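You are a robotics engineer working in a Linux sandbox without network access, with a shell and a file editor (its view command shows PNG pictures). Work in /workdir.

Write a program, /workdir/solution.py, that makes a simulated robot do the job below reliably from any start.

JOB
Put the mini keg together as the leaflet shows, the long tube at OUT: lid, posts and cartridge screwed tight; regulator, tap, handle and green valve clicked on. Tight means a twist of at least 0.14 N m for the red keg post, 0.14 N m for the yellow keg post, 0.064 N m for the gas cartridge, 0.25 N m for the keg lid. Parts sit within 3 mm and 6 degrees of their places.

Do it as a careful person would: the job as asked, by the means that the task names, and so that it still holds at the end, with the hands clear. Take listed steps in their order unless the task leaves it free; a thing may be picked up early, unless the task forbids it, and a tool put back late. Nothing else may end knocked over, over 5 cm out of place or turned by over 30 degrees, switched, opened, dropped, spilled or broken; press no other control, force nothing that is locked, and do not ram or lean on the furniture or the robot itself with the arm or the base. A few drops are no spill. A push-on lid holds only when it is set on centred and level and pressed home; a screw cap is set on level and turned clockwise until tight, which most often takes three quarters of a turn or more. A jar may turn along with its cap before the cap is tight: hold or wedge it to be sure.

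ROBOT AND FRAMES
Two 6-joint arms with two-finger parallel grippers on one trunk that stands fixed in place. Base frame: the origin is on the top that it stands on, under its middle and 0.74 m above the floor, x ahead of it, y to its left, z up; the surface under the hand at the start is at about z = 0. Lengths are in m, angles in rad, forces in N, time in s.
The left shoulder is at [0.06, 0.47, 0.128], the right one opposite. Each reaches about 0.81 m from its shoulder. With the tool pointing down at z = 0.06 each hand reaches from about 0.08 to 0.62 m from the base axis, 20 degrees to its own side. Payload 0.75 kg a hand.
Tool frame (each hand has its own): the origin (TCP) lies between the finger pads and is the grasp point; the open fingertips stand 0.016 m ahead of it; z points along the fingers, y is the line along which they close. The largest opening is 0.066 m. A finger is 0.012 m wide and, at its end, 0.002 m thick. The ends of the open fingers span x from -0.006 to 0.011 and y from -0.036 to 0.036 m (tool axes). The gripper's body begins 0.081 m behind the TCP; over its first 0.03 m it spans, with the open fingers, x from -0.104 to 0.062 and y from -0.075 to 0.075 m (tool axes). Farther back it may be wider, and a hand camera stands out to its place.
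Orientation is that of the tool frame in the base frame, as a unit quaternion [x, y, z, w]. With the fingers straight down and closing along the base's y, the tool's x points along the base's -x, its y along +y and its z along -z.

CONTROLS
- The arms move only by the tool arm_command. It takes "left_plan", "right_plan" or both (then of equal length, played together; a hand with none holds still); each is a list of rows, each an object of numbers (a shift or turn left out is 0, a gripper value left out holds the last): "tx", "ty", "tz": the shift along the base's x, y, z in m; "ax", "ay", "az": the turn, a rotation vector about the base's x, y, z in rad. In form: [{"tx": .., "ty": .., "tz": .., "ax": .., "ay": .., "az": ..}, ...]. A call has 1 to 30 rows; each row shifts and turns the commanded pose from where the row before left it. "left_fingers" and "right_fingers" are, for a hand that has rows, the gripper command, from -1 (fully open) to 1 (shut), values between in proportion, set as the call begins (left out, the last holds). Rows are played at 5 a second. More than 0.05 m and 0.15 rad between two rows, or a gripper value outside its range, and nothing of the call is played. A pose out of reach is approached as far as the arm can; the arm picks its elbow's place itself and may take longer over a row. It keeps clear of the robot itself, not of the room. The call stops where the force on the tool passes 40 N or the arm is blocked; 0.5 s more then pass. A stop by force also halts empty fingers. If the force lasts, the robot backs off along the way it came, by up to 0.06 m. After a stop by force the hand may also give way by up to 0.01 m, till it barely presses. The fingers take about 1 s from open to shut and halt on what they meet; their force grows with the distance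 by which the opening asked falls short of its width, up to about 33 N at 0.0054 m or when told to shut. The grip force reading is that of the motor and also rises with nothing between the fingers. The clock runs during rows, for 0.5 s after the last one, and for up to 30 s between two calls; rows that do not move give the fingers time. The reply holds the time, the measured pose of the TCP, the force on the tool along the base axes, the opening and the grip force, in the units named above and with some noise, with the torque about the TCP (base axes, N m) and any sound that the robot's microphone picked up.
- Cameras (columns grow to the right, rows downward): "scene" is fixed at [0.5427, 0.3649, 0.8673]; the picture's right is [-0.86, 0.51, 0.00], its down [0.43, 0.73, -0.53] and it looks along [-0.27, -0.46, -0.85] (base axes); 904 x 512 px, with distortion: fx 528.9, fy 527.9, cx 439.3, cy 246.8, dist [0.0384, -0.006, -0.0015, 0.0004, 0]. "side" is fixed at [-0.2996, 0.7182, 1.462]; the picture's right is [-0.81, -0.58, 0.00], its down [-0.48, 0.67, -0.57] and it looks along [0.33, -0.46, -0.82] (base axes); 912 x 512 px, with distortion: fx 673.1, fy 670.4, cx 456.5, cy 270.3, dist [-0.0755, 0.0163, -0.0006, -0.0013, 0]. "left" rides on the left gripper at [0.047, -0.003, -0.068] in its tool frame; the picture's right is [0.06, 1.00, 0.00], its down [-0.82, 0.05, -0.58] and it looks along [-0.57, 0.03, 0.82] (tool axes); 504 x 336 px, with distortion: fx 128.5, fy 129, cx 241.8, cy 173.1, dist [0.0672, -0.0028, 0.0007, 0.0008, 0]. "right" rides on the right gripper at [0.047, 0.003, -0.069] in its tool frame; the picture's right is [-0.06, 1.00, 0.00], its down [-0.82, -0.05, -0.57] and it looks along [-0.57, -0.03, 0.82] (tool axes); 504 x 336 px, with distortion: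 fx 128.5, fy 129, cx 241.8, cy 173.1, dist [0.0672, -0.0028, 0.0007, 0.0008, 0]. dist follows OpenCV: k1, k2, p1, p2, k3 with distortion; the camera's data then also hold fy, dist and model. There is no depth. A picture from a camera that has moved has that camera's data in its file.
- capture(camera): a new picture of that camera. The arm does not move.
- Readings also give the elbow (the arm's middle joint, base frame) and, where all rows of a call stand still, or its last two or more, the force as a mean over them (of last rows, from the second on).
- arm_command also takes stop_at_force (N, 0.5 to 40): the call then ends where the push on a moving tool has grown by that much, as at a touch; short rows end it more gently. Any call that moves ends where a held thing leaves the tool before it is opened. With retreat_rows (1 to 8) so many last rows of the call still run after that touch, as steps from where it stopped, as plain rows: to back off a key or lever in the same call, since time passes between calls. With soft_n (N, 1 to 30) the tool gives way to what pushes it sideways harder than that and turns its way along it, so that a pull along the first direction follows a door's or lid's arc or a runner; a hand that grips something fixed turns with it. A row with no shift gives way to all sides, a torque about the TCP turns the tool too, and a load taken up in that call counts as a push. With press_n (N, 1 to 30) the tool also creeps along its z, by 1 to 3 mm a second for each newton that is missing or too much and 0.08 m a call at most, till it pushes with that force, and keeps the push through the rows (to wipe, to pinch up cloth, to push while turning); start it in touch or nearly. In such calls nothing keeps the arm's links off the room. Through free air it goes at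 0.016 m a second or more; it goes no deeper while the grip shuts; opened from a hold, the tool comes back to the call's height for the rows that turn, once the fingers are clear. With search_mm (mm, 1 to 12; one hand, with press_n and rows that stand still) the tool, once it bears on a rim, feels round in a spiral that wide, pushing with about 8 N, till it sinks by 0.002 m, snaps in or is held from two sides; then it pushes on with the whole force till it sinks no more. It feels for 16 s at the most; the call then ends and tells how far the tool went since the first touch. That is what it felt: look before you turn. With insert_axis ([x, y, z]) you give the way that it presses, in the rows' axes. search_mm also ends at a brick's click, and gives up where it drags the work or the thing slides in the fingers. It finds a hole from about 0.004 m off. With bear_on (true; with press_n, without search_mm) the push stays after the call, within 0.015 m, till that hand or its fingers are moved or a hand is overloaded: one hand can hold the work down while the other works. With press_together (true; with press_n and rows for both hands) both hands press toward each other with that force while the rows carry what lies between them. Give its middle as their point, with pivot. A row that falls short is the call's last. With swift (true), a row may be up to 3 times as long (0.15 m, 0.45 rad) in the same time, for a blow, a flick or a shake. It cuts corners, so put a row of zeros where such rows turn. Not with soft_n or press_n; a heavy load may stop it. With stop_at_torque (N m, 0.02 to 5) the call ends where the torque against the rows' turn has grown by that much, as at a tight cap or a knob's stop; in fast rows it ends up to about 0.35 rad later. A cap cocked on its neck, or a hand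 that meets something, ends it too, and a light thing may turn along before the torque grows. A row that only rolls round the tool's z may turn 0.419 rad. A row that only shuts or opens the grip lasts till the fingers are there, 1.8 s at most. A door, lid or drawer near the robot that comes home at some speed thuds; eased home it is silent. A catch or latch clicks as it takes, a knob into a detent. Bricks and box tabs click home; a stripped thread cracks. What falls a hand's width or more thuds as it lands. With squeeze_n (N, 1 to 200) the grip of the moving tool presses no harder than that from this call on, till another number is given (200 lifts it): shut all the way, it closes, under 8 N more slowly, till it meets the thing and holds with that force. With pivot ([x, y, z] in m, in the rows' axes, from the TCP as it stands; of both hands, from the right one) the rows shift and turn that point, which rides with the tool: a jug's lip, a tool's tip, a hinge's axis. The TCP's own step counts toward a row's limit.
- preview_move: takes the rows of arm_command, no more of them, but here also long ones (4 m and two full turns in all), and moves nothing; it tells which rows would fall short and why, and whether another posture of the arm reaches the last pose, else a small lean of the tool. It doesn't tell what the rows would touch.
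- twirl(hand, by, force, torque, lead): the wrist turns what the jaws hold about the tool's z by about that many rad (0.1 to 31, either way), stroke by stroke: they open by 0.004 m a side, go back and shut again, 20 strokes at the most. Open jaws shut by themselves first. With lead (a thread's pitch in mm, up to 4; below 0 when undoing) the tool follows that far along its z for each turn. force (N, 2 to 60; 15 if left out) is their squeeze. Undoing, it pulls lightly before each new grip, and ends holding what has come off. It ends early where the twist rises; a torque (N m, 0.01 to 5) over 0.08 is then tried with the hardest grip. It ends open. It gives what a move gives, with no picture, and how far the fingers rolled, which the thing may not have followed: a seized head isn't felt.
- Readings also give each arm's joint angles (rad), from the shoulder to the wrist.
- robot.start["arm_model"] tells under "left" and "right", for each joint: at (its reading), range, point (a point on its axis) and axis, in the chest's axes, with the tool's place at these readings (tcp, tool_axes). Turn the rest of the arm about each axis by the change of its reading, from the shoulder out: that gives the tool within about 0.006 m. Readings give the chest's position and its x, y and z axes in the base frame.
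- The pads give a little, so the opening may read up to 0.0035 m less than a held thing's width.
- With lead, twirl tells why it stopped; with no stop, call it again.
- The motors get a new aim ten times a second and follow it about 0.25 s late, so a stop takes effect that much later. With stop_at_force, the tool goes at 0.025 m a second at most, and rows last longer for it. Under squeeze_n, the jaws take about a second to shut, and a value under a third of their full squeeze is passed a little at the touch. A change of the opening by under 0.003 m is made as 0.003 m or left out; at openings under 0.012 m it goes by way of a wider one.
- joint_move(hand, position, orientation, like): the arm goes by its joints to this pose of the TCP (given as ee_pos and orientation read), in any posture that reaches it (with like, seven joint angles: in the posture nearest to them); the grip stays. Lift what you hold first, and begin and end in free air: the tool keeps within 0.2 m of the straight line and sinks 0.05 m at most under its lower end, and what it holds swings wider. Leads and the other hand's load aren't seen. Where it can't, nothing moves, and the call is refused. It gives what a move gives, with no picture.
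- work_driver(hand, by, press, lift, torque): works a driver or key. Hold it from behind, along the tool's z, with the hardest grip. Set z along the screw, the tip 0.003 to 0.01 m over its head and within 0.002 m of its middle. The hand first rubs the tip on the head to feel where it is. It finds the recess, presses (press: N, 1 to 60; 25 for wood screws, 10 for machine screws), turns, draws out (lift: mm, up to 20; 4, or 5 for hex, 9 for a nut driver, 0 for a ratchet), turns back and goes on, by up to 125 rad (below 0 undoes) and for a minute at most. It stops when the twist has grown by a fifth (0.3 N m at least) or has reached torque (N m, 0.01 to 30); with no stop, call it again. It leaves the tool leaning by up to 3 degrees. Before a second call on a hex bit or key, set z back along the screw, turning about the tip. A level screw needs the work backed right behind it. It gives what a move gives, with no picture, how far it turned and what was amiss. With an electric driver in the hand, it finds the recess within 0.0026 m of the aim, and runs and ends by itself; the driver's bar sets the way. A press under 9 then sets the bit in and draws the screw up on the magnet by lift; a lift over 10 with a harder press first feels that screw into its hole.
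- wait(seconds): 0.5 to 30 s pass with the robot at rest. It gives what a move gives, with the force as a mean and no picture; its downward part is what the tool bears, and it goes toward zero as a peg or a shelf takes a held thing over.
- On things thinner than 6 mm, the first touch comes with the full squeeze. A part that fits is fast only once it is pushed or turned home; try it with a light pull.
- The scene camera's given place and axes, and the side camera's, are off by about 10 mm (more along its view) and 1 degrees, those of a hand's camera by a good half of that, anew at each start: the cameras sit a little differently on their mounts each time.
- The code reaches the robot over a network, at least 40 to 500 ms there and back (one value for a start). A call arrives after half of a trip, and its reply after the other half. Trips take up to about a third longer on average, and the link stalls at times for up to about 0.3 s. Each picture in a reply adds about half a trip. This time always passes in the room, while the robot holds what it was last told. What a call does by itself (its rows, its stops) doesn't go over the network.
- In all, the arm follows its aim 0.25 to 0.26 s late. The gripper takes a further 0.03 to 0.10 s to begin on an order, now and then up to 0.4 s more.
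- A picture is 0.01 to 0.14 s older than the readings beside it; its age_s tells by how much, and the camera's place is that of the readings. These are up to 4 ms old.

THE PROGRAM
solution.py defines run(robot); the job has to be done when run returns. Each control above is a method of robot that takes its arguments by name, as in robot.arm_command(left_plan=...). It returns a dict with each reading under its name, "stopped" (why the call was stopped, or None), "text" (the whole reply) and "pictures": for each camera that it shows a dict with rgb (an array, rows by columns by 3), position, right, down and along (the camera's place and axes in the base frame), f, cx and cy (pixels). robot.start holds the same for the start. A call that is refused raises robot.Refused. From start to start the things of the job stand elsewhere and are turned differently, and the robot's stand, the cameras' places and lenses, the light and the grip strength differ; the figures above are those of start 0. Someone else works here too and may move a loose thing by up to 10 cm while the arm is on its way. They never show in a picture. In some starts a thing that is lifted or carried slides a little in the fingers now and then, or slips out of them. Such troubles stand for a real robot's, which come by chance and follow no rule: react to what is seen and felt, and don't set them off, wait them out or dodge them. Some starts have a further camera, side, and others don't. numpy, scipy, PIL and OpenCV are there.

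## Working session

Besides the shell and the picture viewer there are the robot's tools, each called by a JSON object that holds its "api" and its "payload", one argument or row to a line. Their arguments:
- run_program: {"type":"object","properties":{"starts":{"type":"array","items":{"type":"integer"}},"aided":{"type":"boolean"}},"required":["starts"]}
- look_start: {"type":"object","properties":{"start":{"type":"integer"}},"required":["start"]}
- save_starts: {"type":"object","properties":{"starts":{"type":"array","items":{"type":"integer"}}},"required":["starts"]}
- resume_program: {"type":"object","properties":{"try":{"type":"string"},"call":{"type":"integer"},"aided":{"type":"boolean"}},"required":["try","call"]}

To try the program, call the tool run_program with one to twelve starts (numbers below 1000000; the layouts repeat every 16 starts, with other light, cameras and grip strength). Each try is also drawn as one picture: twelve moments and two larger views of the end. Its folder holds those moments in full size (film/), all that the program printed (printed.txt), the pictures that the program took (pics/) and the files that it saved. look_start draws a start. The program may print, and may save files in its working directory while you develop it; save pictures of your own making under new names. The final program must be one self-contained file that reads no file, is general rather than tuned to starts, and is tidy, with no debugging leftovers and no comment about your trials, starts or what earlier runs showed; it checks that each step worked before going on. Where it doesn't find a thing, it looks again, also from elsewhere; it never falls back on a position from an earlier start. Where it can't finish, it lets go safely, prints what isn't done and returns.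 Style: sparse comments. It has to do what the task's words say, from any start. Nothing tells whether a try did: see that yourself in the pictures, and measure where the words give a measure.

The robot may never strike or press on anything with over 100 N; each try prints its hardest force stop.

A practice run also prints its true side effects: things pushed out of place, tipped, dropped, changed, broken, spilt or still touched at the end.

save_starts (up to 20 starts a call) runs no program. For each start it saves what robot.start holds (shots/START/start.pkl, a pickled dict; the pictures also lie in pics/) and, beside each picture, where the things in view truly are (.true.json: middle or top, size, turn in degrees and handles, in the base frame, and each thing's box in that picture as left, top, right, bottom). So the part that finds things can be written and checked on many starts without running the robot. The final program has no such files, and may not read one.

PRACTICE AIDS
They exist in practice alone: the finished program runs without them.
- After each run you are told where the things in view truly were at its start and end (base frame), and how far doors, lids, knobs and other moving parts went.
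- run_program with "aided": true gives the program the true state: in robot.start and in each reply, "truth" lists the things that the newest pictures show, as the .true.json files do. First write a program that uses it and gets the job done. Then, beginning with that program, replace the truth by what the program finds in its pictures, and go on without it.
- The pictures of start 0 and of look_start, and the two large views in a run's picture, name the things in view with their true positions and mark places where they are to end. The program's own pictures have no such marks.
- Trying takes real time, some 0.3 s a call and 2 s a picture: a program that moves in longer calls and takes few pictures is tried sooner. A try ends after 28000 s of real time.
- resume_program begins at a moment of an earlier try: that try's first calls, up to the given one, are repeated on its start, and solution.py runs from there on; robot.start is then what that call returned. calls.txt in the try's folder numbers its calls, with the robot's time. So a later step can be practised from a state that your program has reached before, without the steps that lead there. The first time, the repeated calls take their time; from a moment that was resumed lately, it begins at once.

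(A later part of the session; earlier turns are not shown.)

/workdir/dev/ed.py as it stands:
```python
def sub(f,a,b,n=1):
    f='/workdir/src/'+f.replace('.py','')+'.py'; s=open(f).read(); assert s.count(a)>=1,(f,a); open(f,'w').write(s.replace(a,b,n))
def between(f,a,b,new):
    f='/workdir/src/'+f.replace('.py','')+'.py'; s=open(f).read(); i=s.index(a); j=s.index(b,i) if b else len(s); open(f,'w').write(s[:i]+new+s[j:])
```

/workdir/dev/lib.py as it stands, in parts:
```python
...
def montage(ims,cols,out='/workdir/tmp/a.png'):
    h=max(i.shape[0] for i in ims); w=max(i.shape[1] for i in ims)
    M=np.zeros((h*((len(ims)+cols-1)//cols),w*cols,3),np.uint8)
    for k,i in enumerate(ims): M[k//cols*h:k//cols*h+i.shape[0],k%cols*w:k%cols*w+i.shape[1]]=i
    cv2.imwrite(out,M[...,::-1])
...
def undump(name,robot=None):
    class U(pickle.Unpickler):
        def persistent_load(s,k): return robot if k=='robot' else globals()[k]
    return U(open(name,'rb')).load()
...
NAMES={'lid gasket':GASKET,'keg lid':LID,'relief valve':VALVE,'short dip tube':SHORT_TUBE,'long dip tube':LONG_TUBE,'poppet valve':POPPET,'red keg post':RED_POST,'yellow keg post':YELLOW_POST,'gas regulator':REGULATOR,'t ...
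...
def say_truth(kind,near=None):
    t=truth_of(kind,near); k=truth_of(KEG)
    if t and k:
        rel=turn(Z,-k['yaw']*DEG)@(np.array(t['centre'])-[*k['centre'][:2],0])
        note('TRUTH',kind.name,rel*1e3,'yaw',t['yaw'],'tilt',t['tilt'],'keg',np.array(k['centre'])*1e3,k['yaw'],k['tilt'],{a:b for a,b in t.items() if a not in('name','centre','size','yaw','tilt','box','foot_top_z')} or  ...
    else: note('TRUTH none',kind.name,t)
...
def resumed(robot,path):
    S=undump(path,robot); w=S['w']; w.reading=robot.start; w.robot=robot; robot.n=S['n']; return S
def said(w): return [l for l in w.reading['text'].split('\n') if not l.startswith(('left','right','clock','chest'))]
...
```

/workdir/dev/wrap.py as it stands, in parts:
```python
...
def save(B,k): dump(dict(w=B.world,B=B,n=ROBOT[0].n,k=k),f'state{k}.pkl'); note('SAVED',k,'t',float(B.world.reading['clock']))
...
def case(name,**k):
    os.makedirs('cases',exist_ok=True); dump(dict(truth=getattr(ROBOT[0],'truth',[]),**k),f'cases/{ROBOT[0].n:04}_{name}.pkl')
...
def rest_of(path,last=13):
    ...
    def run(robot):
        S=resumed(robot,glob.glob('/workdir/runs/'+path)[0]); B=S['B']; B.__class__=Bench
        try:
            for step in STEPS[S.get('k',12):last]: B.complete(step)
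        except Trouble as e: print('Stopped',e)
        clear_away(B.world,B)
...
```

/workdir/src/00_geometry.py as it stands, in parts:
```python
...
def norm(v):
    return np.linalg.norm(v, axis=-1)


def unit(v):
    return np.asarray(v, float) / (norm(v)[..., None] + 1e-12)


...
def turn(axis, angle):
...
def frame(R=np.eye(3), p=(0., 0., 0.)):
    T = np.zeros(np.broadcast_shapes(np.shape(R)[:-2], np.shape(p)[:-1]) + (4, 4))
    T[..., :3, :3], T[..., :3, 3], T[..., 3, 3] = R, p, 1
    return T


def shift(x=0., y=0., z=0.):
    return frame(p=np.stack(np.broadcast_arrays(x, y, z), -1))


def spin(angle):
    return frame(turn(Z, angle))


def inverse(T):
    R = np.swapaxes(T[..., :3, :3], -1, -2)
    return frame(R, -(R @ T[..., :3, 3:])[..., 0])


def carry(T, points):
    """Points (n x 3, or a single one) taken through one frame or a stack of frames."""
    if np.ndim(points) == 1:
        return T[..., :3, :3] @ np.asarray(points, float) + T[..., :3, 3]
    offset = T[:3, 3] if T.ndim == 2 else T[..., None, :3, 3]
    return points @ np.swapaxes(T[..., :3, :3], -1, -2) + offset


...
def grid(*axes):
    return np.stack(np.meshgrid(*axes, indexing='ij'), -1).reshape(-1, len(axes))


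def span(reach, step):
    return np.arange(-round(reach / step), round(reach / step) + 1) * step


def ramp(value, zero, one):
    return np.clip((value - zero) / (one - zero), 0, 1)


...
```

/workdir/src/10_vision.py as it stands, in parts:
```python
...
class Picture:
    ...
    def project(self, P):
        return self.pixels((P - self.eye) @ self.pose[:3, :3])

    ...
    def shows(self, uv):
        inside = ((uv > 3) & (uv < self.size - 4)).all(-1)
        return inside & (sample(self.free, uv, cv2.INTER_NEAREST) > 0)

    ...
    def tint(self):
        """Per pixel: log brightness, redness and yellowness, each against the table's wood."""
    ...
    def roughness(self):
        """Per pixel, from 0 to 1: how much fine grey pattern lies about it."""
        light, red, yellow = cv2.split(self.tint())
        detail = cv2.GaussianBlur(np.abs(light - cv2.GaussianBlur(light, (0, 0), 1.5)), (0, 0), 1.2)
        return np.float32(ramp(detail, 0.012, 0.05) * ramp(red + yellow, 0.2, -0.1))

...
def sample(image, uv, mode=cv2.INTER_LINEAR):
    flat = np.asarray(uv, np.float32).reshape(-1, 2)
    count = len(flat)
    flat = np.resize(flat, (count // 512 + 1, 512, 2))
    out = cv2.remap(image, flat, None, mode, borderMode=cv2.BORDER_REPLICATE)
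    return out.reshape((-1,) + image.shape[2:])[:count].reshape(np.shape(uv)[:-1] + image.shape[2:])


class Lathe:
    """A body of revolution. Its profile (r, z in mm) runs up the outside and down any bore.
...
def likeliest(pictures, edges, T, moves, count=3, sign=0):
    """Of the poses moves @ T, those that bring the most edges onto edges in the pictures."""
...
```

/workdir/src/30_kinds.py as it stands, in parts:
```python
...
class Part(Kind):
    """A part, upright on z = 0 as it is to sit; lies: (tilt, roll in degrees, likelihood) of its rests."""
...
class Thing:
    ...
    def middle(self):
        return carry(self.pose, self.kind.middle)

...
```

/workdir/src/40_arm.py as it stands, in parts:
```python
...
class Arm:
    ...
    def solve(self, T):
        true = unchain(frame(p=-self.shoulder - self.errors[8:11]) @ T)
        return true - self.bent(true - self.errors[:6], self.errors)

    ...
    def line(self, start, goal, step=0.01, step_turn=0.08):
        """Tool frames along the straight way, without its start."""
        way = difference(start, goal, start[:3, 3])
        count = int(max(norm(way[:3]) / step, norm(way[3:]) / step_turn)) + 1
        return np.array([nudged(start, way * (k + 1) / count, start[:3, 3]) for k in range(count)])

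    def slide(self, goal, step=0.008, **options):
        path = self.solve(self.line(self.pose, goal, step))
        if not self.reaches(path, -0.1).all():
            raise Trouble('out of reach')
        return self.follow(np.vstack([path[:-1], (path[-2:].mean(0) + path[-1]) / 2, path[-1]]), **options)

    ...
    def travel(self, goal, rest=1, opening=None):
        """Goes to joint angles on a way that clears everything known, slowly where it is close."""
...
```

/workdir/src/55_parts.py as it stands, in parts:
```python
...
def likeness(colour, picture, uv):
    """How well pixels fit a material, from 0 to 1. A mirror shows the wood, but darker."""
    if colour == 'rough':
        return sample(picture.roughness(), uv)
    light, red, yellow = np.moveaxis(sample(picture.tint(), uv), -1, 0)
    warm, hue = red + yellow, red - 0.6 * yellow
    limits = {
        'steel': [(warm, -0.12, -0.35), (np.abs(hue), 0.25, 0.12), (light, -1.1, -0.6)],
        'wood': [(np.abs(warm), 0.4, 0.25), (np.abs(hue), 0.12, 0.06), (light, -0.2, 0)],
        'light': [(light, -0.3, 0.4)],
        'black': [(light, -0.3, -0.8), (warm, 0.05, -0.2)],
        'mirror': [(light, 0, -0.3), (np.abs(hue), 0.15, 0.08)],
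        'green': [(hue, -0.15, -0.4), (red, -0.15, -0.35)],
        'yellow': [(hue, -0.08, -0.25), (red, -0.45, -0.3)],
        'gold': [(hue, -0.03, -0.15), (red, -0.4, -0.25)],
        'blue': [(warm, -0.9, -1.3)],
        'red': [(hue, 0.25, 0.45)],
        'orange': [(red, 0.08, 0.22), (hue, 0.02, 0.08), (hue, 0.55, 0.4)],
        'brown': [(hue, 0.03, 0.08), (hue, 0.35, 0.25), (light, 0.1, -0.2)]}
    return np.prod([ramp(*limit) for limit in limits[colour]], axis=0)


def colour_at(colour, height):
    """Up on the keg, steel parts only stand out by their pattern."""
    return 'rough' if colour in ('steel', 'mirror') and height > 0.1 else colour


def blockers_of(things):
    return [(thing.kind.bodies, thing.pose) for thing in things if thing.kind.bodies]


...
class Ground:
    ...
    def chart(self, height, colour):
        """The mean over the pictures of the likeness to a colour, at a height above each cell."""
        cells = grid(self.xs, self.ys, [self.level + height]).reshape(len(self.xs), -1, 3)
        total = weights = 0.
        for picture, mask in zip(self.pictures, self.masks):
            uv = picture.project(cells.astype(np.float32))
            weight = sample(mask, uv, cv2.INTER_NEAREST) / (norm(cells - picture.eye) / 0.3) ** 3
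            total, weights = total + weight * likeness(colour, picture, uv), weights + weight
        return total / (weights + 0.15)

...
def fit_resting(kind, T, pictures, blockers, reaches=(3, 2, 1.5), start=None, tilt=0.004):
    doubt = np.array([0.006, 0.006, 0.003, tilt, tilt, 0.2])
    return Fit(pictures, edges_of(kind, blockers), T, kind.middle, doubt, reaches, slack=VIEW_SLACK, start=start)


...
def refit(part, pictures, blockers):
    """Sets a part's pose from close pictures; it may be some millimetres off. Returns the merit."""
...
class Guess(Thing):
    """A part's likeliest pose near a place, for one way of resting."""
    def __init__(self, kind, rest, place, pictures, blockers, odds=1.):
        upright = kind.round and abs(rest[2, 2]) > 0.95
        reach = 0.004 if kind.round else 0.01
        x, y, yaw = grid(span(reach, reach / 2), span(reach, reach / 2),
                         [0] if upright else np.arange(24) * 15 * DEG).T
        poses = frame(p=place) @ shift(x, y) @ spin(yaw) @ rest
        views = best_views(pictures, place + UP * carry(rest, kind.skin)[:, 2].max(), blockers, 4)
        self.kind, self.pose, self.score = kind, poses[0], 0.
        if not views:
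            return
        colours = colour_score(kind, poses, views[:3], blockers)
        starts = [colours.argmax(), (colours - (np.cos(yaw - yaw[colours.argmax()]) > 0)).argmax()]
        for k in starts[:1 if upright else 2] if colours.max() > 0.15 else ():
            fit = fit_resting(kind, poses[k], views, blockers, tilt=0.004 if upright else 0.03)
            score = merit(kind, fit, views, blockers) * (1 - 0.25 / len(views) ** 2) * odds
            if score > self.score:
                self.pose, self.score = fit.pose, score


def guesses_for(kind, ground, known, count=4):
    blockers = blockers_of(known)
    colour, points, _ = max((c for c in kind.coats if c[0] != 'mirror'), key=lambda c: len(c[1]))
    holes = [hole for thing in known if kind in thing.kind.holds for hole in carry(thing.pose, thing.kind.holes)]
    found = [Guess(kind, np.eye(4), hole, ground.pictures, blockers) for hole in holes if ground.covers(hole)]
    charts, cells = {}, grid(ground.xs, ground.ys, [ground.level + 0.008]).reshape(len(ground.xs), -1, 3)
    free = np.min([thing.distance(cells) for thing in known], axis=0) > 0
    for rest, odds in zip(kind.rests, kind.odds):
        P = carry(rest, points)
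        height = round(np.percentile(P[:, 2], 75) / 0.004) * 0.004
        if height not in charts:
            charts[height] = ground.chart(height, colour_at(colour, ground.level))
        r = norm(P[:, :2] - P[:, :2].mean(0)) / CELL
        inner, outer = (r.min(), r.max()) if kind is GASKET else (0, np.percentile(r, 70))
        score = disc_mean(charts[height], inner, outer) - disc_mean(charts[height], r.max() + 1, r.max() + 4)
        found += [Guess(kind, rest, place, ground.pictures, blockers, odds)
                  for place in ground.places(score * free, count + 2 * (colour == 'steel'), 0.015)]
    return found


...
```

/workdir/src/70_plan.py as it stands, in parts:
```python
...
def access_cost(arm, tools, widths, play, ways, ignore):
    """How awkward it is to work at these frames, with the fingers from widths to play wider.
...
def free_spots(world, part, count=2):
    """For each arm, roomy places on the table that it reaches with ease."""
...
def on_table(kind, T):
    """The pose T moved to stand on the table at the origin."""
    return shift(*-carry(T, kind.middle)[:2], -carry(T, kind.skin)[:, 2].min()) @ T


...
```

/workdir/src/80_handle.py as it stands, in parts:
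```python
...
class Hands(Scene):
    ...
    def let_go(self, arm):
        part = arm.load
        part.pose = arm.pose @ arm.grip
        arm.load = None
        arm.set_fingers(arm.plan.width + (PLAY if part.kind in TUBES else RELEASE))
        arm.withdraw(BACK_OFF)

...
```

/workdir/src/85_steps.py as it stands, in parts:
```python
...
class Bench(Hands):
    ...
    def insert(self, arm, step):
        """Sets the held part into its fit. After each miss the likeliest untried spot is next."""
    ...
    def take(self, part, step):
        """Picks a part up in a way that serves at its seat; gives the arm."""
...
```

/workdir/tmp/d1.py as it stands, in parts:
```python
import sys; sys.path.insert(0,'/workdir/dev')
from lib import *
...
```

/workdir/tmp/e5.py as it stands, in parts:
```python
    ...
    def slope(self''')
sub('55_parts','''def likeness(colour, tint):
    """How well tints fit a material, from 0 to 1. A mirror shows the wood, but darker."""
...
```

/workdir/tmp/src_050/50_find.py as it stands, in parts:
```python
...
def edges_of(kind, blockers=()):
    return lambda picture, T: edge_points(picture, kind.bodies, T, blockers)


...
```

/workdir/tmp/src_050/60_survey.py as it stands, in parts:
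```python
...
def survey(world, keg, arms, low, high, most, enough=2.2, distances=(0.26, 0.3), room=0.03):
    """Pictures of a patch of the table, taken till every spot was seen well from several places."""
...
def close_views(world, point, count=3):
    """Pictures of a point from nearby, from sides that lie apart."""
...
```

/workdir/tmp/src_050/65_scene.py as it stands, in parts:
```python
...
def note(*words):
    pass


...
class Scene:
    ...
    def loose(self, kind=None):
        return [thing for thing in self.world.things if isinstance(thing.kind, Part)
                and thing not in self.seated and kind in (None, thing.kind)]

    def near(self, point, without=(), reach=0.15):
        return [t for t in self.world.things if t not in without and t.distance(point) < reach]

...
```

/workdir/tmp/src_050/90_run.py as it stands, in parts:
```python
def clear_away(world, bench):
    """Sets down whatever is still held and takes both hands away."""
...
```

View /workdir/tmp/a.png

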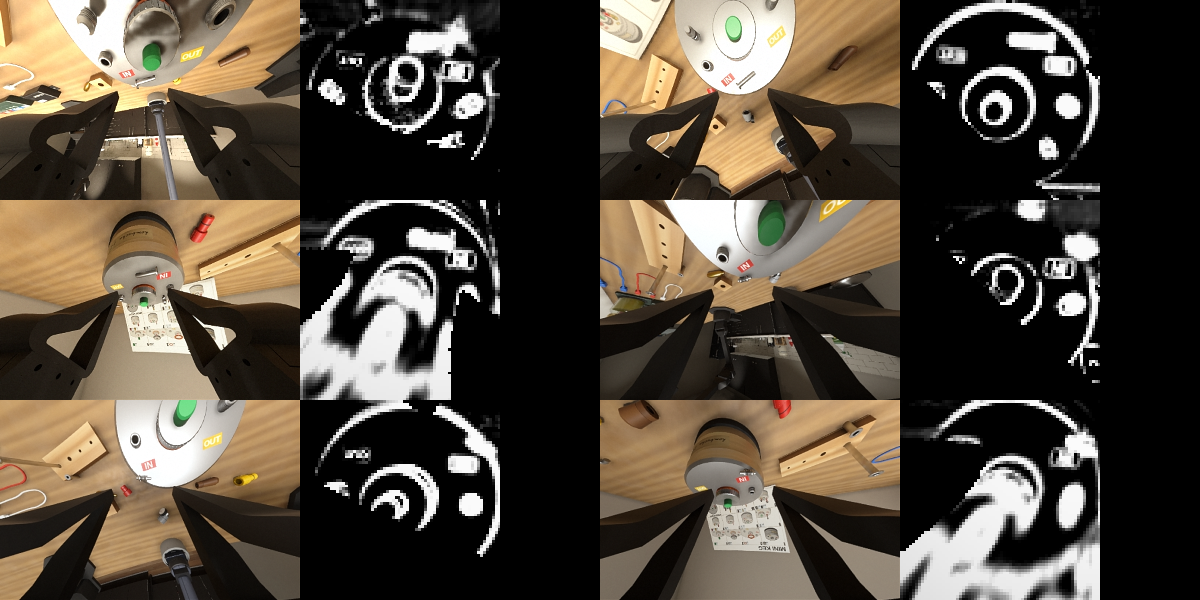

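```bash
cd /workdir && cat > tmp/e6.py <<'EOF'
import sys; sys.path.insert(0,'/workdir/dev')
from ed import *
sub('55_parts','''            total, weights = total''','''            if colour == 'rough':
                weight = weight * ramp(unit(picture.eye - cells)[..., 2], 0.6, 0.85)
            total, weights = total''')
sub('55_parts','''        r = norm(P[:, :2] - P[:, :2].mean(0)) / CELL
''','''        centre = P[:, :2].mean(0)
        r = norm(P[:, :2] - centre) / CELL
''')
sub('55_parts','found += [Guess(kind, rest, place,','found += [Guess(kind, shift(*-centre) @ rest, place,')
sub('55_parts','''    holes = [hole for''','''    if colour_at(colour, ground.level) == 'rough':
        colour, points = 'rough', np.vstack([points for _, points, _ in kind.coats])
    holes = [hole for''')
sub('55_parts','ground.chart(height, colour_at(colour, ground.level))','ground.chart(height, colour)')
sub('55_parts',"count + 2 * (colour == 'steel')","count + 2 * (colour in ('steel', 'rough'))")
sub('55_parts','''            fit = fit_resting(kind, poses[k], views, blockers, tilt=0.004 if upright else 0.03)
''','''            start = poses[k]
            if place[2] > 0.1:
                moves = frame(p=grid(span(6, 1.2), span(6, 1.2), [0]) * MM)
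                start = likeliest(views, edges_of(kind, blockers), start, moves, 1)[0]
            fit = fit_resting(kind, start, views, blockers, tilt=0.004 if upright else 0.03)
''')
EOF
python tmp/e6.py; python tmp/d1.py; ls tmp/*.pkl; cat >> dev/drops.py <<'EOF'
def lay(B,k,j):
    step=STEPS[k]; part=max(B.loose(step.kind),key=lambda p:p.middle[1]); part.seat=step.seat
    arm=B.take(part,step); kind=step.kind
    spots=sorted(free_spots(B.world,part,3),key=lambda s:norm(s-arm.shoulder)); opts=[]
    for spot in spots:
        for yaw in HEADINGS[::3]:
            for az in HEADINGS[::3]:
                T=frame(p=spot)@spin(yaw)@on_table(kind,frame(turn(Y,35*DEG))@spin(az)); opts.append(shift(z=.003)@T@inverse(arm.grip))
    opts=np.array(opts); c=access_cost(arm,opts,np.full(len(opts),arm.plan.width),PLAY,[UP*.025],[part])+B.world.dice.uniform(0,1.5,len(opts)); T=opts[c.argmin()]
    arm.travel(arm.solve(shift(z=.03)@T),2); arm.slide(T,step=.005,rest=2)
    B.let_go(arm); B.world.things.remove(part)
    P=close_views(B.world,part.middle*[1,1,0]+UP*.005); case('table',B=B,pictures=P,kind=kind,place=part.middle*[1,1,0]+UP*.005); say_truth(kind,part.middle)
def table(path):
    @guarded
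    def run(robot):
        S=resumed(robot,glob.glob('/workdir/runs/'+path)[0]); B=S['B']
        for j,k in enumerate((3,4,5)):
            try: lay(B,k,j)
            except Trouble as e: note('FAILED',repr(e)); clear_away(B.world,B)
        P=survey(B.world,B.keg,B.world.arms,WORK_LOW,WORK_HIGH,10); case('survey',B=B,pictures=P)
        save(B,3)
    return run
EOF
cat > solution.py <<'EOF'
import sys; sys.path.insert(0,'/workdir/dev')
from drops import *
run=table('050_start73/state3.pkl')
EOF
```

```text
76:0415 poppet t90 y-42 | OK 0.53 [1, -1, 1] t90 y49 refit 0.68| -- 0.30 | -- 0.24  4s
76:0421 poppet t90 y-42 | OK 0.49 [0, -1, 1] t90 y48 refit 0.63| -- 0.35 | -- 0.32  3s
76:0447 short  t86 y-154 | OK 0.53 [1, -1, 2] t85 y106 refit 0.64| -- 0.32 | -- 0.26  4s
76:0453 short  t86 y-154 | OK 0.51 [1, 0, 2] t85 y107 refit 0.66| -- 0.27 | -- 0.26  3s
77:0404 poppet t0 y7 | OK 0.64 [-1, -3, 3] t0 y-132 refit 0.66| -- 0.41 | -- 0.40  4s
77:0410 poppet t0 y7 | OK 0.71 [-1, -2, 3] t0 y-137 refit 0.73| -- 0.33 | -- 0.33  3s
77:0432 short  t86 y177 | OK 0.46 [0, -2, 2] t85 y85 refit 0.60| -- 0.30 | -- 0.29  3s
77:0438 short  t86 y177 | OK 0.49 [0, -2, 1] t85 y85 refit 0.63| -- 0.26 | -- 0.25  3s
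78:0409 poppet t91 y155 | -- 0.38 | -- 0.33 | -- 0.26  4s
78:0415 poppet t91 y155 | OK 0.48 [1, 0, 2] t90 y67 refit 0.62| -- 0.33 | -- 0.28  3s
78:0440 short  t0 y126 | OK 0.54 [1, -2, 2] t0 y-171 refit 0.56| -- 0.37 | -- 0.32  2s
78:0446 short  t0 y126 | OK 0.61 [1, -1, 2] t0 y107 refit 0.63| -- 0.41 | -- 0.34  3s
79:0373 poppet t90 y45 | -- 0.48 [2, -1, 10] t0 y44 refit 0.46| -- 0.29 | -- 0.29  3s
79:0379 poppet t90 y45 | OK 0.49 [0, 1, 2] t90 y136 refit 0.63| -- 0.33 | -- 0.32  3s
79:0404 short  t86 y28 | OK 0.50 [0, 1, 2] t85 y119 refit 0.64| -- 0.27 | -- 0.26  3s
79:0410 short  t86 y28 | OK 0.52 [0, 0, 2] t86 y119 refit 0.66| -- 0.25 | -- 0.24  3s
79:0456 regula t0 y-94 | OK 0.42 [4, 0, 2] t1 y-60 refit 0.49| -- 0.23 | -- 0.18  11s
79:0462 regula t0 y-94 | -- 0.26 | -- 0.24 | -- 0.22  13s
tmp/c1.pkl
tmp/close.pkl
tmp/h2.pkl
tmp/keg.pkl
tmp/keg2.pkl
tmp/ports.pkl
tmp/sc_039_start49.pkl
tmp/sc_039_start50.pkl
tmp/sc_039_start51.pkl
tmp/sc_039_start52.pkl
tmp/sc_039_start53.pkl
tmp/sc_039_start55.pkl
tmp/sc_041_start56.pkl
tmp/sc_041_start57.pkl
tmp/sc_041_start58.pkl
tmp/sc_041_start59.pkl
tmp/scene16.pkl
tmp/scene18.pkl
tmp/scene19.pkl
tmp/scene21.pkl
tmp/scene22.pkl
tmp/scene24.pkl
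tmp/scene25.pkl
tmp/scene26.pkl
tmp/scene28.pkl
tmp/scene29.pkl
tmp/scene30.pkl
tmp/scene31.pkl
tmp/sets.pkl
tmp/sv_039_start49.pkl
tmp/sv_039_start50.pkl
tmp/sv_039_start51.pkl
tmp/sv_039_start52.pkl
tmp/sv_039_start53.pkl
tmp/sv_039_start55.pkl
tmp/sv_041_start56.pkl
tmp/sv_041_start57.pkl
tmp/sv_041_start58.pkl
tmp/sv_041_start59.pkl
tmp/valve.pkl
```

{"api": "resume_program", "payload": {
  "try": "050_start73",
  "call": 353,
  "aided": true
}}

```text
start 73: the program ran to its end; ended at 713 s after 0 calls; force stops 0; side effects: none; picture: runs/053_start73/film.png
truly, at the start (base frame, m): mini keg middle [0.346, -0.119, 0.063], turned -94.0 degrees; short dip tube middle [0.581, 0.184, 0.018], turned -46.0 degrees; long dip tube middle [0.407, 0.16, 0.057], turned -83.0 degrees; poppet valve middle [0.465, 0.015, 0.013], turned 80.0 degrees; poppet valve middle [0.489, 0.092, 0.013], turned 123.0 degrees; lid gasket middle [0.187, -0.392, 0.003], turned -43.0 degrees; keg lid middle [0.357, -0.401, 0.007], turned 29.0 degrees; relief valve middle [0.172, -0.233, 0.009], turned 41.0 degrees; red keg post middle [0.333, 0.022, 0.013], turned -84.0 degrees; yellow keg post middle [0.128, -0.176, 0.013], turned -39.0 degrees; gas regulator middle [0.186, -0.081, 0.014], turned -7.0 degrees; tap coupler middle [0.455, -0.466, 0.01], turned -3.0 degrees; tap handle middle [0.496, -0.144, 0.011], turned -32.0 degrees; gas cartridge middle [0.115, 0.087, 0.009], turned -164.0 degrees; pear brew jar middle [0.482, 0.532, 0.061], turned -90.0 degrees; white plug middle [0.399, 0.431, 0.006], turned -180.0 degrees
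truly, at the end (base frame, m): mini keg middle [0.345, -0.119, 0.063], turned -93.0 degrees; short dip tube middle [0.581, 0.184, 0.018], turned -46.0 degrees; long dip tube middle [0.407, 0.16, 0.057], turned -83.0 degrees; poppet valve middle [0.465, 0.015, 0.013], turned 80.0 degrees; poppet valve middle [0.489, 0.092, 0.013], turned 123.0 degrees; lid gasket middle [0.345, -0.12, 0.115], turned -136.0 degrees; keg lid middle [0.345, -0.119, 0.125], turned 68.0 degrees; relief valve middle [0.345, -0.119, 0.136], turned -47.0 degrees; red keg post middle [0.333, 0.022, 0.013], turned -84.0 degrees; yellow keg post middle [0.128, -0.176, 0.013], turned -39.0 degrees; gas regulator middle [0.186, -0.081, 0.014], turned -7.0 degrees; tap coupler middle [0.455, -0.466, 0.01], turned -3.0 degrees; tap handle middle [0.496, -0.144, 0.011], turned -32.0 degrees; gas cartridge middle [0.115, 0.087, 0.009], turned -164.0 degrees; valve block middle [0.478, -0.25, 0.008], turned -90.0 degrees; cartridge block middle [0.268, 0.1, 0.015], turned -90.0 degrees
EXC AttributeError("'World' object has no attribute 'tried'")
```

```bash
cd /workdir && sed -i "s/w.robot=robot; robot.n=S\['n'\]/w.robot=robot; w.tried=[]; robot.n=S['n']/" dev/lib.py && python - <<'EOF'
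import sys; sys.path.insert(0,'/workdir/dev')
from ed import *
sub('55_parts','return sample(picture.roughness(), uv)','return 0.65 * sample(picture.roughness(), uv)')
EOF
cat > tmp/d4.py <<'EOF'
import sys; sys.path.insert(0,'/workdir/dev')
from lib import *
import lib; lib.note=lambda *a:None
ims=[]
def strip(p,T):
    """the part unrolled: z along the picture's x"""
    side=unit(np.cross(T[:3,2],p.eye-carry(T,POPPET.middle))); g=grid(np.arange(-8,8,.125),np.arange(-4,29,.125))
    P=T[:3,3]+g[:,:1]*MM*side+g[:,1:]*MM*T[:3,2]
    return np.ascontiguousarray(sample(p.rgb,p.project(P),cv2.INTER_CUBIC).reshape(128,-1,3))
for f in sorted(glob.glob('runs/05*/cases/*_deck.pkl')+glob.glob('runs/05*/cases/*_table.pkl')):
    S=undump(f); B=S['B']; kind=S['kind']; P=S['pictures']; t=min([t for t in S['truth'] if NAMES.get(t['name']) is kind],key=lambda t:norm(S['place']-t['centre']))
    if kind is not POPPET or t['tilt']<45: continue
    c=np.array(t['centre']); bl=blockers_of(B.near(c)); out=[]
    for yaw in (90,-90):
        g=Thing(kind,frame(p=c-UP*.004)@spin((t['yaw']+yaw)*DEG)@kind.rests[1]); s=refit(g,P,bl); fit=fit_resting(kind,g.pose,P,bl,(1.5,)); out.append((s,fit.score,g.pose))
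    print(f[5:16],[(round(a,2),round(b,2)) for a,b,_ in out])
    for p in P:
        im=strip(p,out[0][2]); cv2.putText(im,f'{f[14:16]} {norm(p.eye-c)*1e3:.0f}',(2,12),0,.4,(255,0,0)); ims.append(im)
montage(ims,3)
EOF
python tmp/d4.py
```

```text
052_start76 [(np.float64(0.55), np.float64(0.49)), (np.float64(0.53), np.float64(0.52))]
052_start76 [(np.float64(0.5), np.float64(0.46)), (np.float64(0.5), np.float64(0.51))]
052_start78 [(np.float64(0.43), np.float64(0.44)), (np.float64(0.45), np.float64(0.47))]
052_start78 [(np.float64(0.48), np.float64(0.45)), (np.float64(0.5), np.float64(0.46))]
052_start79 [(np.float64(0.47), np.float64(0.41)), (np.float64(0.47), np.float64(0.42))]
052_start79 [(np.float64(0.51), np.float64(0.45)), (np.float64(0.47), np.float64(0.44))]
```

{"api": "resume_program", "payload": {
  "try": "050_start73",
  "call": 353,
  "aided": true
}}

```text
start 73: the program ran to its end; ended at 942 s after 113 calls; force stops 0; side effects: none; picture: runs/054_start73/film.png
truly, at the start (base frame, m): mini keg middle [0.346, -0.119, 0.063], turned -94.0 degrees; short dip tube middle [0.581, 0.184, 0.018], turned -46.0 degrees; long dip tube middle [0.407, 0.16, 0.057], turned -83.0 degrees; poppet valve middle [0.465, 0.015, 0.013], turned 80.0 degrees; poppet valve middle [0.489, 0.092, 0.013], turned 123.0 degrees; lid gasket middle [0.187, -0.392, 0.003], turned -43.0 degrees; keg lid middle [0.357, -0.401, 0.007], turned 29.0 degrees; relief valve middle [0.172, -0.233, 0.009], turned 41.0 degrees; red keg post middle [0.333, 0.022, 0.013], turned -84.0 degrees; yellow keg post middle [0.128, -0.176, 0.013], turned -39.0 degrees; gas regulator middle [0.186, -0.081, 0.014], turned -7.0 degrees; tap coupler middle [0.455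, -0.466, 0.01], turned -3.0 degrees; tap handle middle [0.496, -0.144, 0.011], turned -32.0 degrees; gas cartridge middle [0.115, 0.087, 0.009], turned -164.0 degrees; pear brew jar middle [0.482, 0.532, 0.061], turned -90.0 degrees; white plug middle [0.399, 0.431, 0.006], turned -180.0 degrees
truly, at the end (base frame, m): mini keg middle [0.345, -0.119, 0.063], turned -93.0 degrees; short dip tube middle [0.296, 0.219, 0.005], turned -43.0 degrees; long dip tube middle [0.196, 0.157, 0.005], turned 65.0 degrees; poppet valve middle [0.465, 0.015, 0.013], turned 80.0 degrees; poppet valve middle [0.187, 0.203, 0.005], turned 138.0 degrees; lid gasket middle [0.345, -0.12, 0.115], turned -136.0 degrees; keg lid middle [0.345, -0.119, 0.125], turned 68.0 degrees; relief valve middle [0.345, -0.119, 0.136], turned -47.0 degrees; red keg post middle [0.333, 0.022, 0.013], turned -84.0 degrees; yellow keg post middle [0.128, -0.176, 0.013], turned -39.0 degrees; gas regulator middle [0.186, -0.081, 0.014], turned -7.0 degrees; tap coupler middle [0.455, -0.466, 0.01], turned -3.0 degrees; tap handle middle [0.496, -0.144, 0.011], turned -32.0 degrees; gas cartridge middle [0.115, 0.087, 0.009], turned -164.0 degrees; white plug middle [0.359, 0.431, 0.006], turned -180.0 degrees; pear brew jar middle [0.482, 0.532, 0.061], turned -90.0 degrees
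```

```bash
cd /workdir && python tmp/d4.py
```

```text
052_start76 [(np.float64(0.55), np.float64(0.49)), (np.float64(0.53), np.float64(0.52))]
052_start76 [(np.float64(0.5), np.float64(0.46)), (np.float64(0.5), np.float64(0.51))]
052_start78 [(np.float64(0.43), np.float64(0.44)), (np.float64(0.45), np.float64(0.47))]
052_start78 [(np.float64(0.48), np.float64(0.45)), (np.float64(0.5), np.float64(0.46))]
052_start79 [(np.float64(0.47), np.float64(0.41)), (np.float64(0.47), np.float64(0.42))]
052_start79 [(np.float64(0.51), np.float64(0.45)), (np.float64(0.47), np.float64(0.44))]
054_start73 [(np.float64(0.47), np.float64(0.42)), (np.float64(0.52), np.float64(0.44))]
```

View /workdir/tmp/a.png

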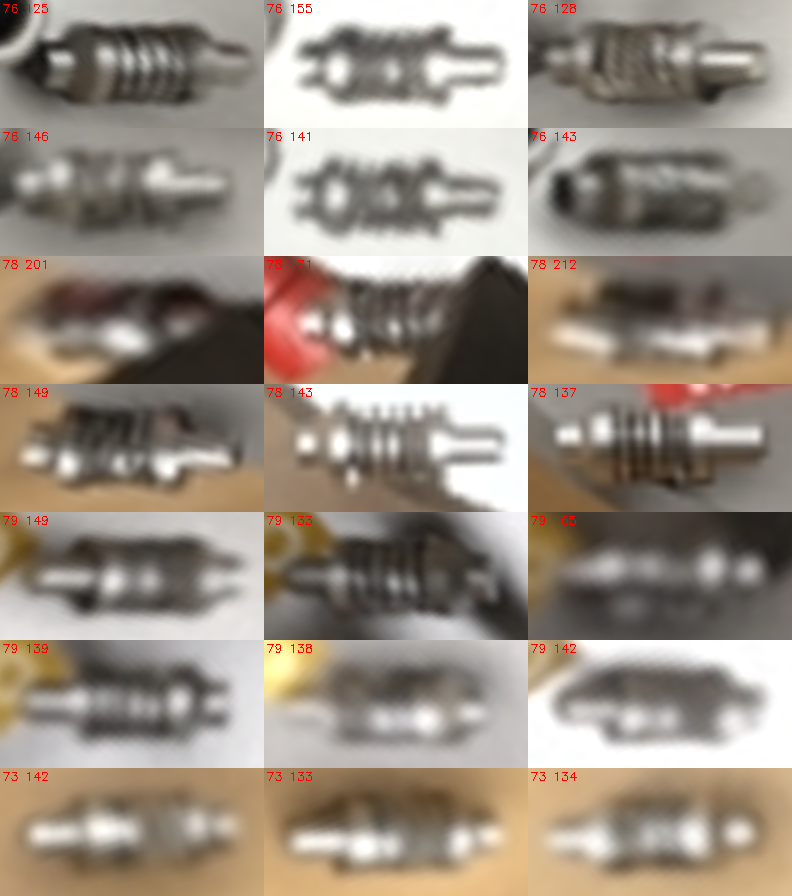

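```bash
cd /workdir && cat > tmp/d5.py <<'EOF'
import sys; sys.path.insert(0,'/workdir/dev')
from lib import *
import lib; lib.note=lambda *a:None
TRUE={'76':-90,'78':-90,'79':90,'73':90}
C=[]
for f in sorted(glob.glob('runs/05[24]*/cases/*_deck.pkl')+glob.glob('runs/05[24]*/cases/*_table.pkl')):
    S=undump(f); B=S['B']; kind=S['kind']; P=S['pictures']; t=min([t for t in S['truth'] if NAMES.get(t['name']) is kind],key=lambda t:norm(S['place']-t['centre']))
    if kind is POPPET and t['tilt']>45: C.append((f[14:16],P,blockers_of(B.near(np.array(t['centre']))),np.array(t['centre']),(t['yaw']+TRUE[f[14:16]])*DEG))
def model(stem=7,r=2.5,R=4.8,top=20,cone=23,pin=2.3,soft=(2,4),soft2=(0,2)):
    return Part('poppet',[Lathe([(0,0),(r,0),(r,stem),(R,stem),(R,18)],'mirror',soft=soft),Lathe([(R,18),(R,top),(pin,cone),(pin,26),(0,26)],'steel',soft=soft2)],[(0,0,1),(90,0,.8)],[Grip(15,10)])
def profile(P,T):
    """axial roughness along the part"""
    out=0; g=grid(np.arange(-3,3.1,.5),np.arange(-6,32.1,.5))
    for p in P:
        ray=unit(p.eye-carry(T,UP*.013)); side=np.cross(T[:3,2],ray); w=norm(side)**2
        Q=T[:3,3]+g[:,:1]*MM*unit(side)+g[:,1:]*MM*T[:3,2]; uv=p.project(Q)
        L=sample(p.tint(),uv)[:,0].reshape(13,-1)
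        out=out+w*np.abs(np.diff(L,axis=1)).mean(0)*p.shows(uv).all()
    return out
if __name__=='__main__':
  for name,kind in [('old',POPPET),('a',model()),('b',model(cone=22.5,top=21)),('c',model(soft=(4,),soft2=(0,))),('d',model(stem=7.5,top=21,cone=23,soft2=(0,))),('e',model(R=5,r=2.7,top=20.5,pin=2.5))]:
    out=[]
    for n,P,bl,c,yaw in C:
        s=[]
        for flip in (0,np.pi):
            g=Thing(kind,frame(p=c-UP*.004)@spin(yaw+flip)@kind.rests[1]); refit(g,P,bl); s.append(fit_resting(kind,g.pose,P,bl,(1.5,)).score)
        out.append(f'{s[0]:.2f}/{s[1]:.2f}')
    print(name,out)
  kind=model(); im=np.full((7*110,620,3),255,np.uint8)
  for k,(n,P,bl,c,yaw) in enumerate(C):
    g=Thing(kind,frame(p=c-UP*.004)@spin(yaw)@kind.rests[1]); refit(g,P,bl); y=profile(P,g.pose); y=y/(y.max()+1e-9)
    cv2.polylines(im,[np.c_[np.arange(len(y))*8+4,k*110+105-y*100].astype(np.int32)],False,(0,0,200))
  for z in (0,7,13,19,26): cv2.line(im,((z+6)*16,0),((z+6)*16,999),(200,200,200))
  montage([im],1)
EOF
python tmp/d5.py
```

```text
old ['0.52/0.49', '0.51/0.46', '0.47/0.44', '0.46/0.45', '0.41/0.42', '0.45/0.44', '0.42/0.44']
a ['0.55/0.46', '0.49/0.42', '0.42/0.39', '0.44/0.42', '0.40/0.39', '0.46/0.43', '0.39/0.40']
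b ['0.59/0.44', '0.52/0.45', '0.45/0.40', '0.45/0.39', '0.41/0.38', '0.47/0.42', '0.39/0.39']
c ['0.50/0.42', '0.45/0.40', '0.45/0.37', '0.41/0.38', '0.37/0.37', '0.45/0.41', '0.37/0.37']
d ['0.54/0.39', '0.50/0.41', '0.46/0.34', '0.43/0.34', '0.39/0.35', '0.46/0.40', '0.39/0.38']
e ['0.58/0.46', '0.53/0.48', '0.44/0.40', '0.46/0.42', '0.43/0.38', '0.46/0.42', '0.43/0.42']
```

```bash
cd /workdir && cat > tmp/d6.py <<'EOF'
import sys; sys.path.insert(0,'/workdir/dev'); sys.path.insert(0,'/workdir/tmp')
from d5 import *
from multiprocessing import Pool
H=[c for f in sorted(glob.glob('tmp/held/05*.pkl')) for c in undump(f) if c['kind'] is POPPET and c['true'] is not None and c['tilt']<3][::2]
def test(k):
    kind=model(**k); out=[]
    for n,P,bl,c,yaw in C:
        s=[]
        for flip in (0,np.pi):
            g=Thing(kind,frame(p=c-UP*.004)@spin(yaw+flip)@kind.rests[1]); refit(g,P,bl); s.append(fit_resting(kind,g.pose,P,bl,(1.5,)).score)
        out.append(s)
    out=np.array(out); E=[]
    for c in H:
        T=c['tool']@c['grip']@shift(z=-.002); edges=edges_of(kind,[(k.bodies,p) for k,p in c['near']])
        fit=Fit(c['P'],edges,T,c['point'],np.sqrt(HELD_DOUBT*SLID_DOUBT),(2.5,2,1.5),T[:3,:3]@c['axes'],(0.1*MM,0.001))
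        E.append(np.r_[fit.score,(carry(fit.pose,kind.middle)-c['true'])*1e3])
    E=np.array(E)
    return f'{k} true {out[:,0].mean():.3f} margins {(out[:,0]-out[:,1]).round(2)} held {E[:,0].mean():.3f} xy {norm(E[:,1:3]).mean():.2f} z {E[:,3].mean():.2f} +-{E[:,3].std():.2f}'
base=dict(stem=7.5,top=21,cone=23,soft2=(0,))
V=[{},dict(stem=7),dict(stem=8),dict(R=5.1),dict(R=4.5),dict(r=2.8),dict(r=2.2),dict(pin=2.7),dict(pin=1.9),dict(top=22),dict(top=20),dict(cone=24),dict(cone=22.3),dict(soft2=(0,2)),dict(soft=(4,))]
with Pool(2) as p:
    for v,r in zip(V,p.map(test,[{**base,**v} for v in V])): print(v,r[r.index('true'):])
EOF
python tmp/d6.py
```

```text
{} true 0.453 margins [0.15 0.09 0.12 0.09 0.04 0.06 0.01] held 0.309 xy 0.84 z 1.12 +-1.26
{'stem': 7} true 0.457 margins [0.16 0.1  0.08 0.08 0.03 0.07 0.01] held 0.316 xy 0.97 z 1.14 +-1.29
{'stem': 8} true 0.440 margins [0.13 0.08 0.13 0.08 0.03 0.07 0.  ] held 0.322 xy 0.85 z 1.13 +-1.23
{'R': 5.1} true 0.455 margins [0.16 0.07 0.1  0.08 0.03 0.09 0.01] held 0.325 xy 0.84 z 1.21 +-1.23
{'R': 4.5} true 0.433 margins [0.15 0.1  0.12 0.1  0.05 0.07 0.01] held 0.303 xy 0.94 z 1.04 +-1.24
{'r': 2.8} true 0.446 margins [0.14 0.06 0.11 0.08 0.02 0.08 0.01] held 0.303 xy 0.89 z 1.11 +-1.20
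{'r': 2.2} true 0.451 margins [0.16 0.09 0.09 0.08 0.05 0.07 0.02] held 0.312 xy 0.86 z 1.12 +-1.23
{'pin': 2.7} true 0.459 margins [0.15 0.09 0.07 0.08 0.04 0.08 0.03] held 0.328 xy 0.93 z 1.06 +-1.22
{'pin': 1.9} true 0.441 margins [0.12 0.05 0.09 0.06 0.04 0.07 0.  ] held 0.317 xy 1.10 z 0.96 +-1.12
{'top': 22} true 0.459 margins [0.17 0.1  0.11 0.09 0.03 0.08 0.04] held 0.305 xy 0.76 z 1.19 +-1.01
{'top': 20} true 0.438 margins [ 0.13  0.07  0.11  0.06  0.02  0.05 -0.03] held 0.319 xy 0.88 z 1.28 +-1.32
{'cone': 24} true 0.448 margins [ 0.16  0.1   0.06  0.07  0.1   0.06 -0.01] held 0.329 xy 0.76 z 1.18 +-1.06
{'cone': 22.3} true 0.456 margins [0.18 0.06 0.09 0.08 0.03 0.06 0.02] held 0.313 xy 0.84 z 1.13 +-0.91
{'soft2': (0, 2)} true 0.460 margins [0.17 0.1  0.07 0.07 0.05 0.05 0.01] held 0.343 xy 0.81 z 1.05 +-1.01
{'soft': (4,)} true 0.443 margins [0.18 0.08 0.09 0.07 0.04 0.06 0.01] held 0.309 xy 0.84 z 1.12 +-1.26
```

```bash
cd /workdir && grep -l "sv_" tmp/*.py dev/*.py; grep -l "close.pkl" tmp/*.py dev/*.py; for f in $(grep -l "sv_" tmp/*.py dev/*.py | head -3); do echo "== $f"; cat $f | cut -c1-240; done
```

```text
tmp/p1.py
tmp/s4.py
tmp/s5.py
tmp/c4.py
tmp/c7.py
tmp/p3.py
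== tmp/p1.py
import sys; sys.path.insert(0,'/workdir/dev')
from lib import *
import lib
lib.note=lambda *a:None
for f in sys.argv[1:]:
    S=undump(f); B=S['B']; w=B.world; pics=S['pics']; t0=time.time()
    w.things=[t for t in w.things if not isinstance(t.kind,Part) and not len(t.kind.holes) and t.kind is not OTHER_KIT]
    w.things+=find_other_kit(pics); ground=Ground(pics,WORK_LOW,WORK_HIGH,keg=B.keg)
    for kind in BLOCKS: w.things += find_block(kind, ground, w.things)
    w.things += find_parts(PARTS, ground, w.things, 0.2); dump(B,f.replace('sv_','sc_'))
== tmp/s4.py
import sys; sys.path.insert(0,'/workdir/dev')
from lib import *
ims=[]
for f in sorted(glob.glob('tmp/sv_*.pkl')):
    S=undump(f); xs=np.arange(.7,0,-.0016); ys=np.arange(.56,0.0,-.0016)
    cells=grid(xs,ys,[0]).reshape(len(xs),-1,3); tot=0; W=1e-9
    for p in S['pics']:
        uv=p.project(cells.astype(np.float32)); w=(p.shows(uv)*(np.maximum(-unit(cells-p.eye)[...,2],0))**6/norm(cells-p.eye)**3)[...,None]; tot=tot+w*sample(p.rgb,uv); W=W+w
    im=np.ascontiguousarray((tot/W).astype(np.uint8))
    for y in (.2,.3,.4): cv2.line(im,(int((.56-y)/.0016),0),(int((.56-y)/.0016),12),(0,255,0),1)
    for t in S['truth']:
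        if t['name'] in NAMES: cv2.circle(im,(int((.56-t['centre'][1])/.0016),int((.7-t['centre'][0])/.0016)),12,(0,255,0),1)
    cv2.putText(im,f[-6:-4],(3,25),0,.6,(255,255,255),2); ims.append(im)
montage(ims,5)
== tmp/s5.py
import sys; sys.path.insert(0,'/workdir/dev')
from lib import *
def blue(tint): return ramp(tint[...,1]+tint[...,2],-0.9,-1.3)
ims=[]
for f in sorted(glob.glob('tmp/sv_*.pkl')):
    S=undump(f); g=Ground(S['pics'],np.array([.3,.15]),np.array([.7,.6]))
    c=g.chart(.002,blue); ims.append(cv2.resize(np.uint8(255*np.clip(c,0,1))[::-1,::-1],None,fx=2,fy=2,interpolation=0)[...,None].repeat(3,2))
    i,j=np.nonzero(c>.3); print(f[-6:-4],c.max().round(2),len(i),g.xs[i].min(),g.xs[i].max(),g.ys[j].min(),g.ys[j].max())
S=undump('tmp/sv_041_start58.pkl')
for z in (0,.02,.035,.05,.065):
    xs=np.arange(.4,.2,-.000625); ys=np.arange(.52,.295,-.000625); cells=grid(xs,ys,[z]).reshape(len(xs),-1,3); tot=0; W=1e-9
    for p in S['pics']:
        uv=p.project(cells.astype(np.float32)); w=(p.shows(uv)/norm(cells-p.eye)**5)[...,None]; tot=tot+w*sample(p.rgb,uv); W=W+w
    ims.append((tot/W).astype(np.uint8))
montage(ims,5)
```

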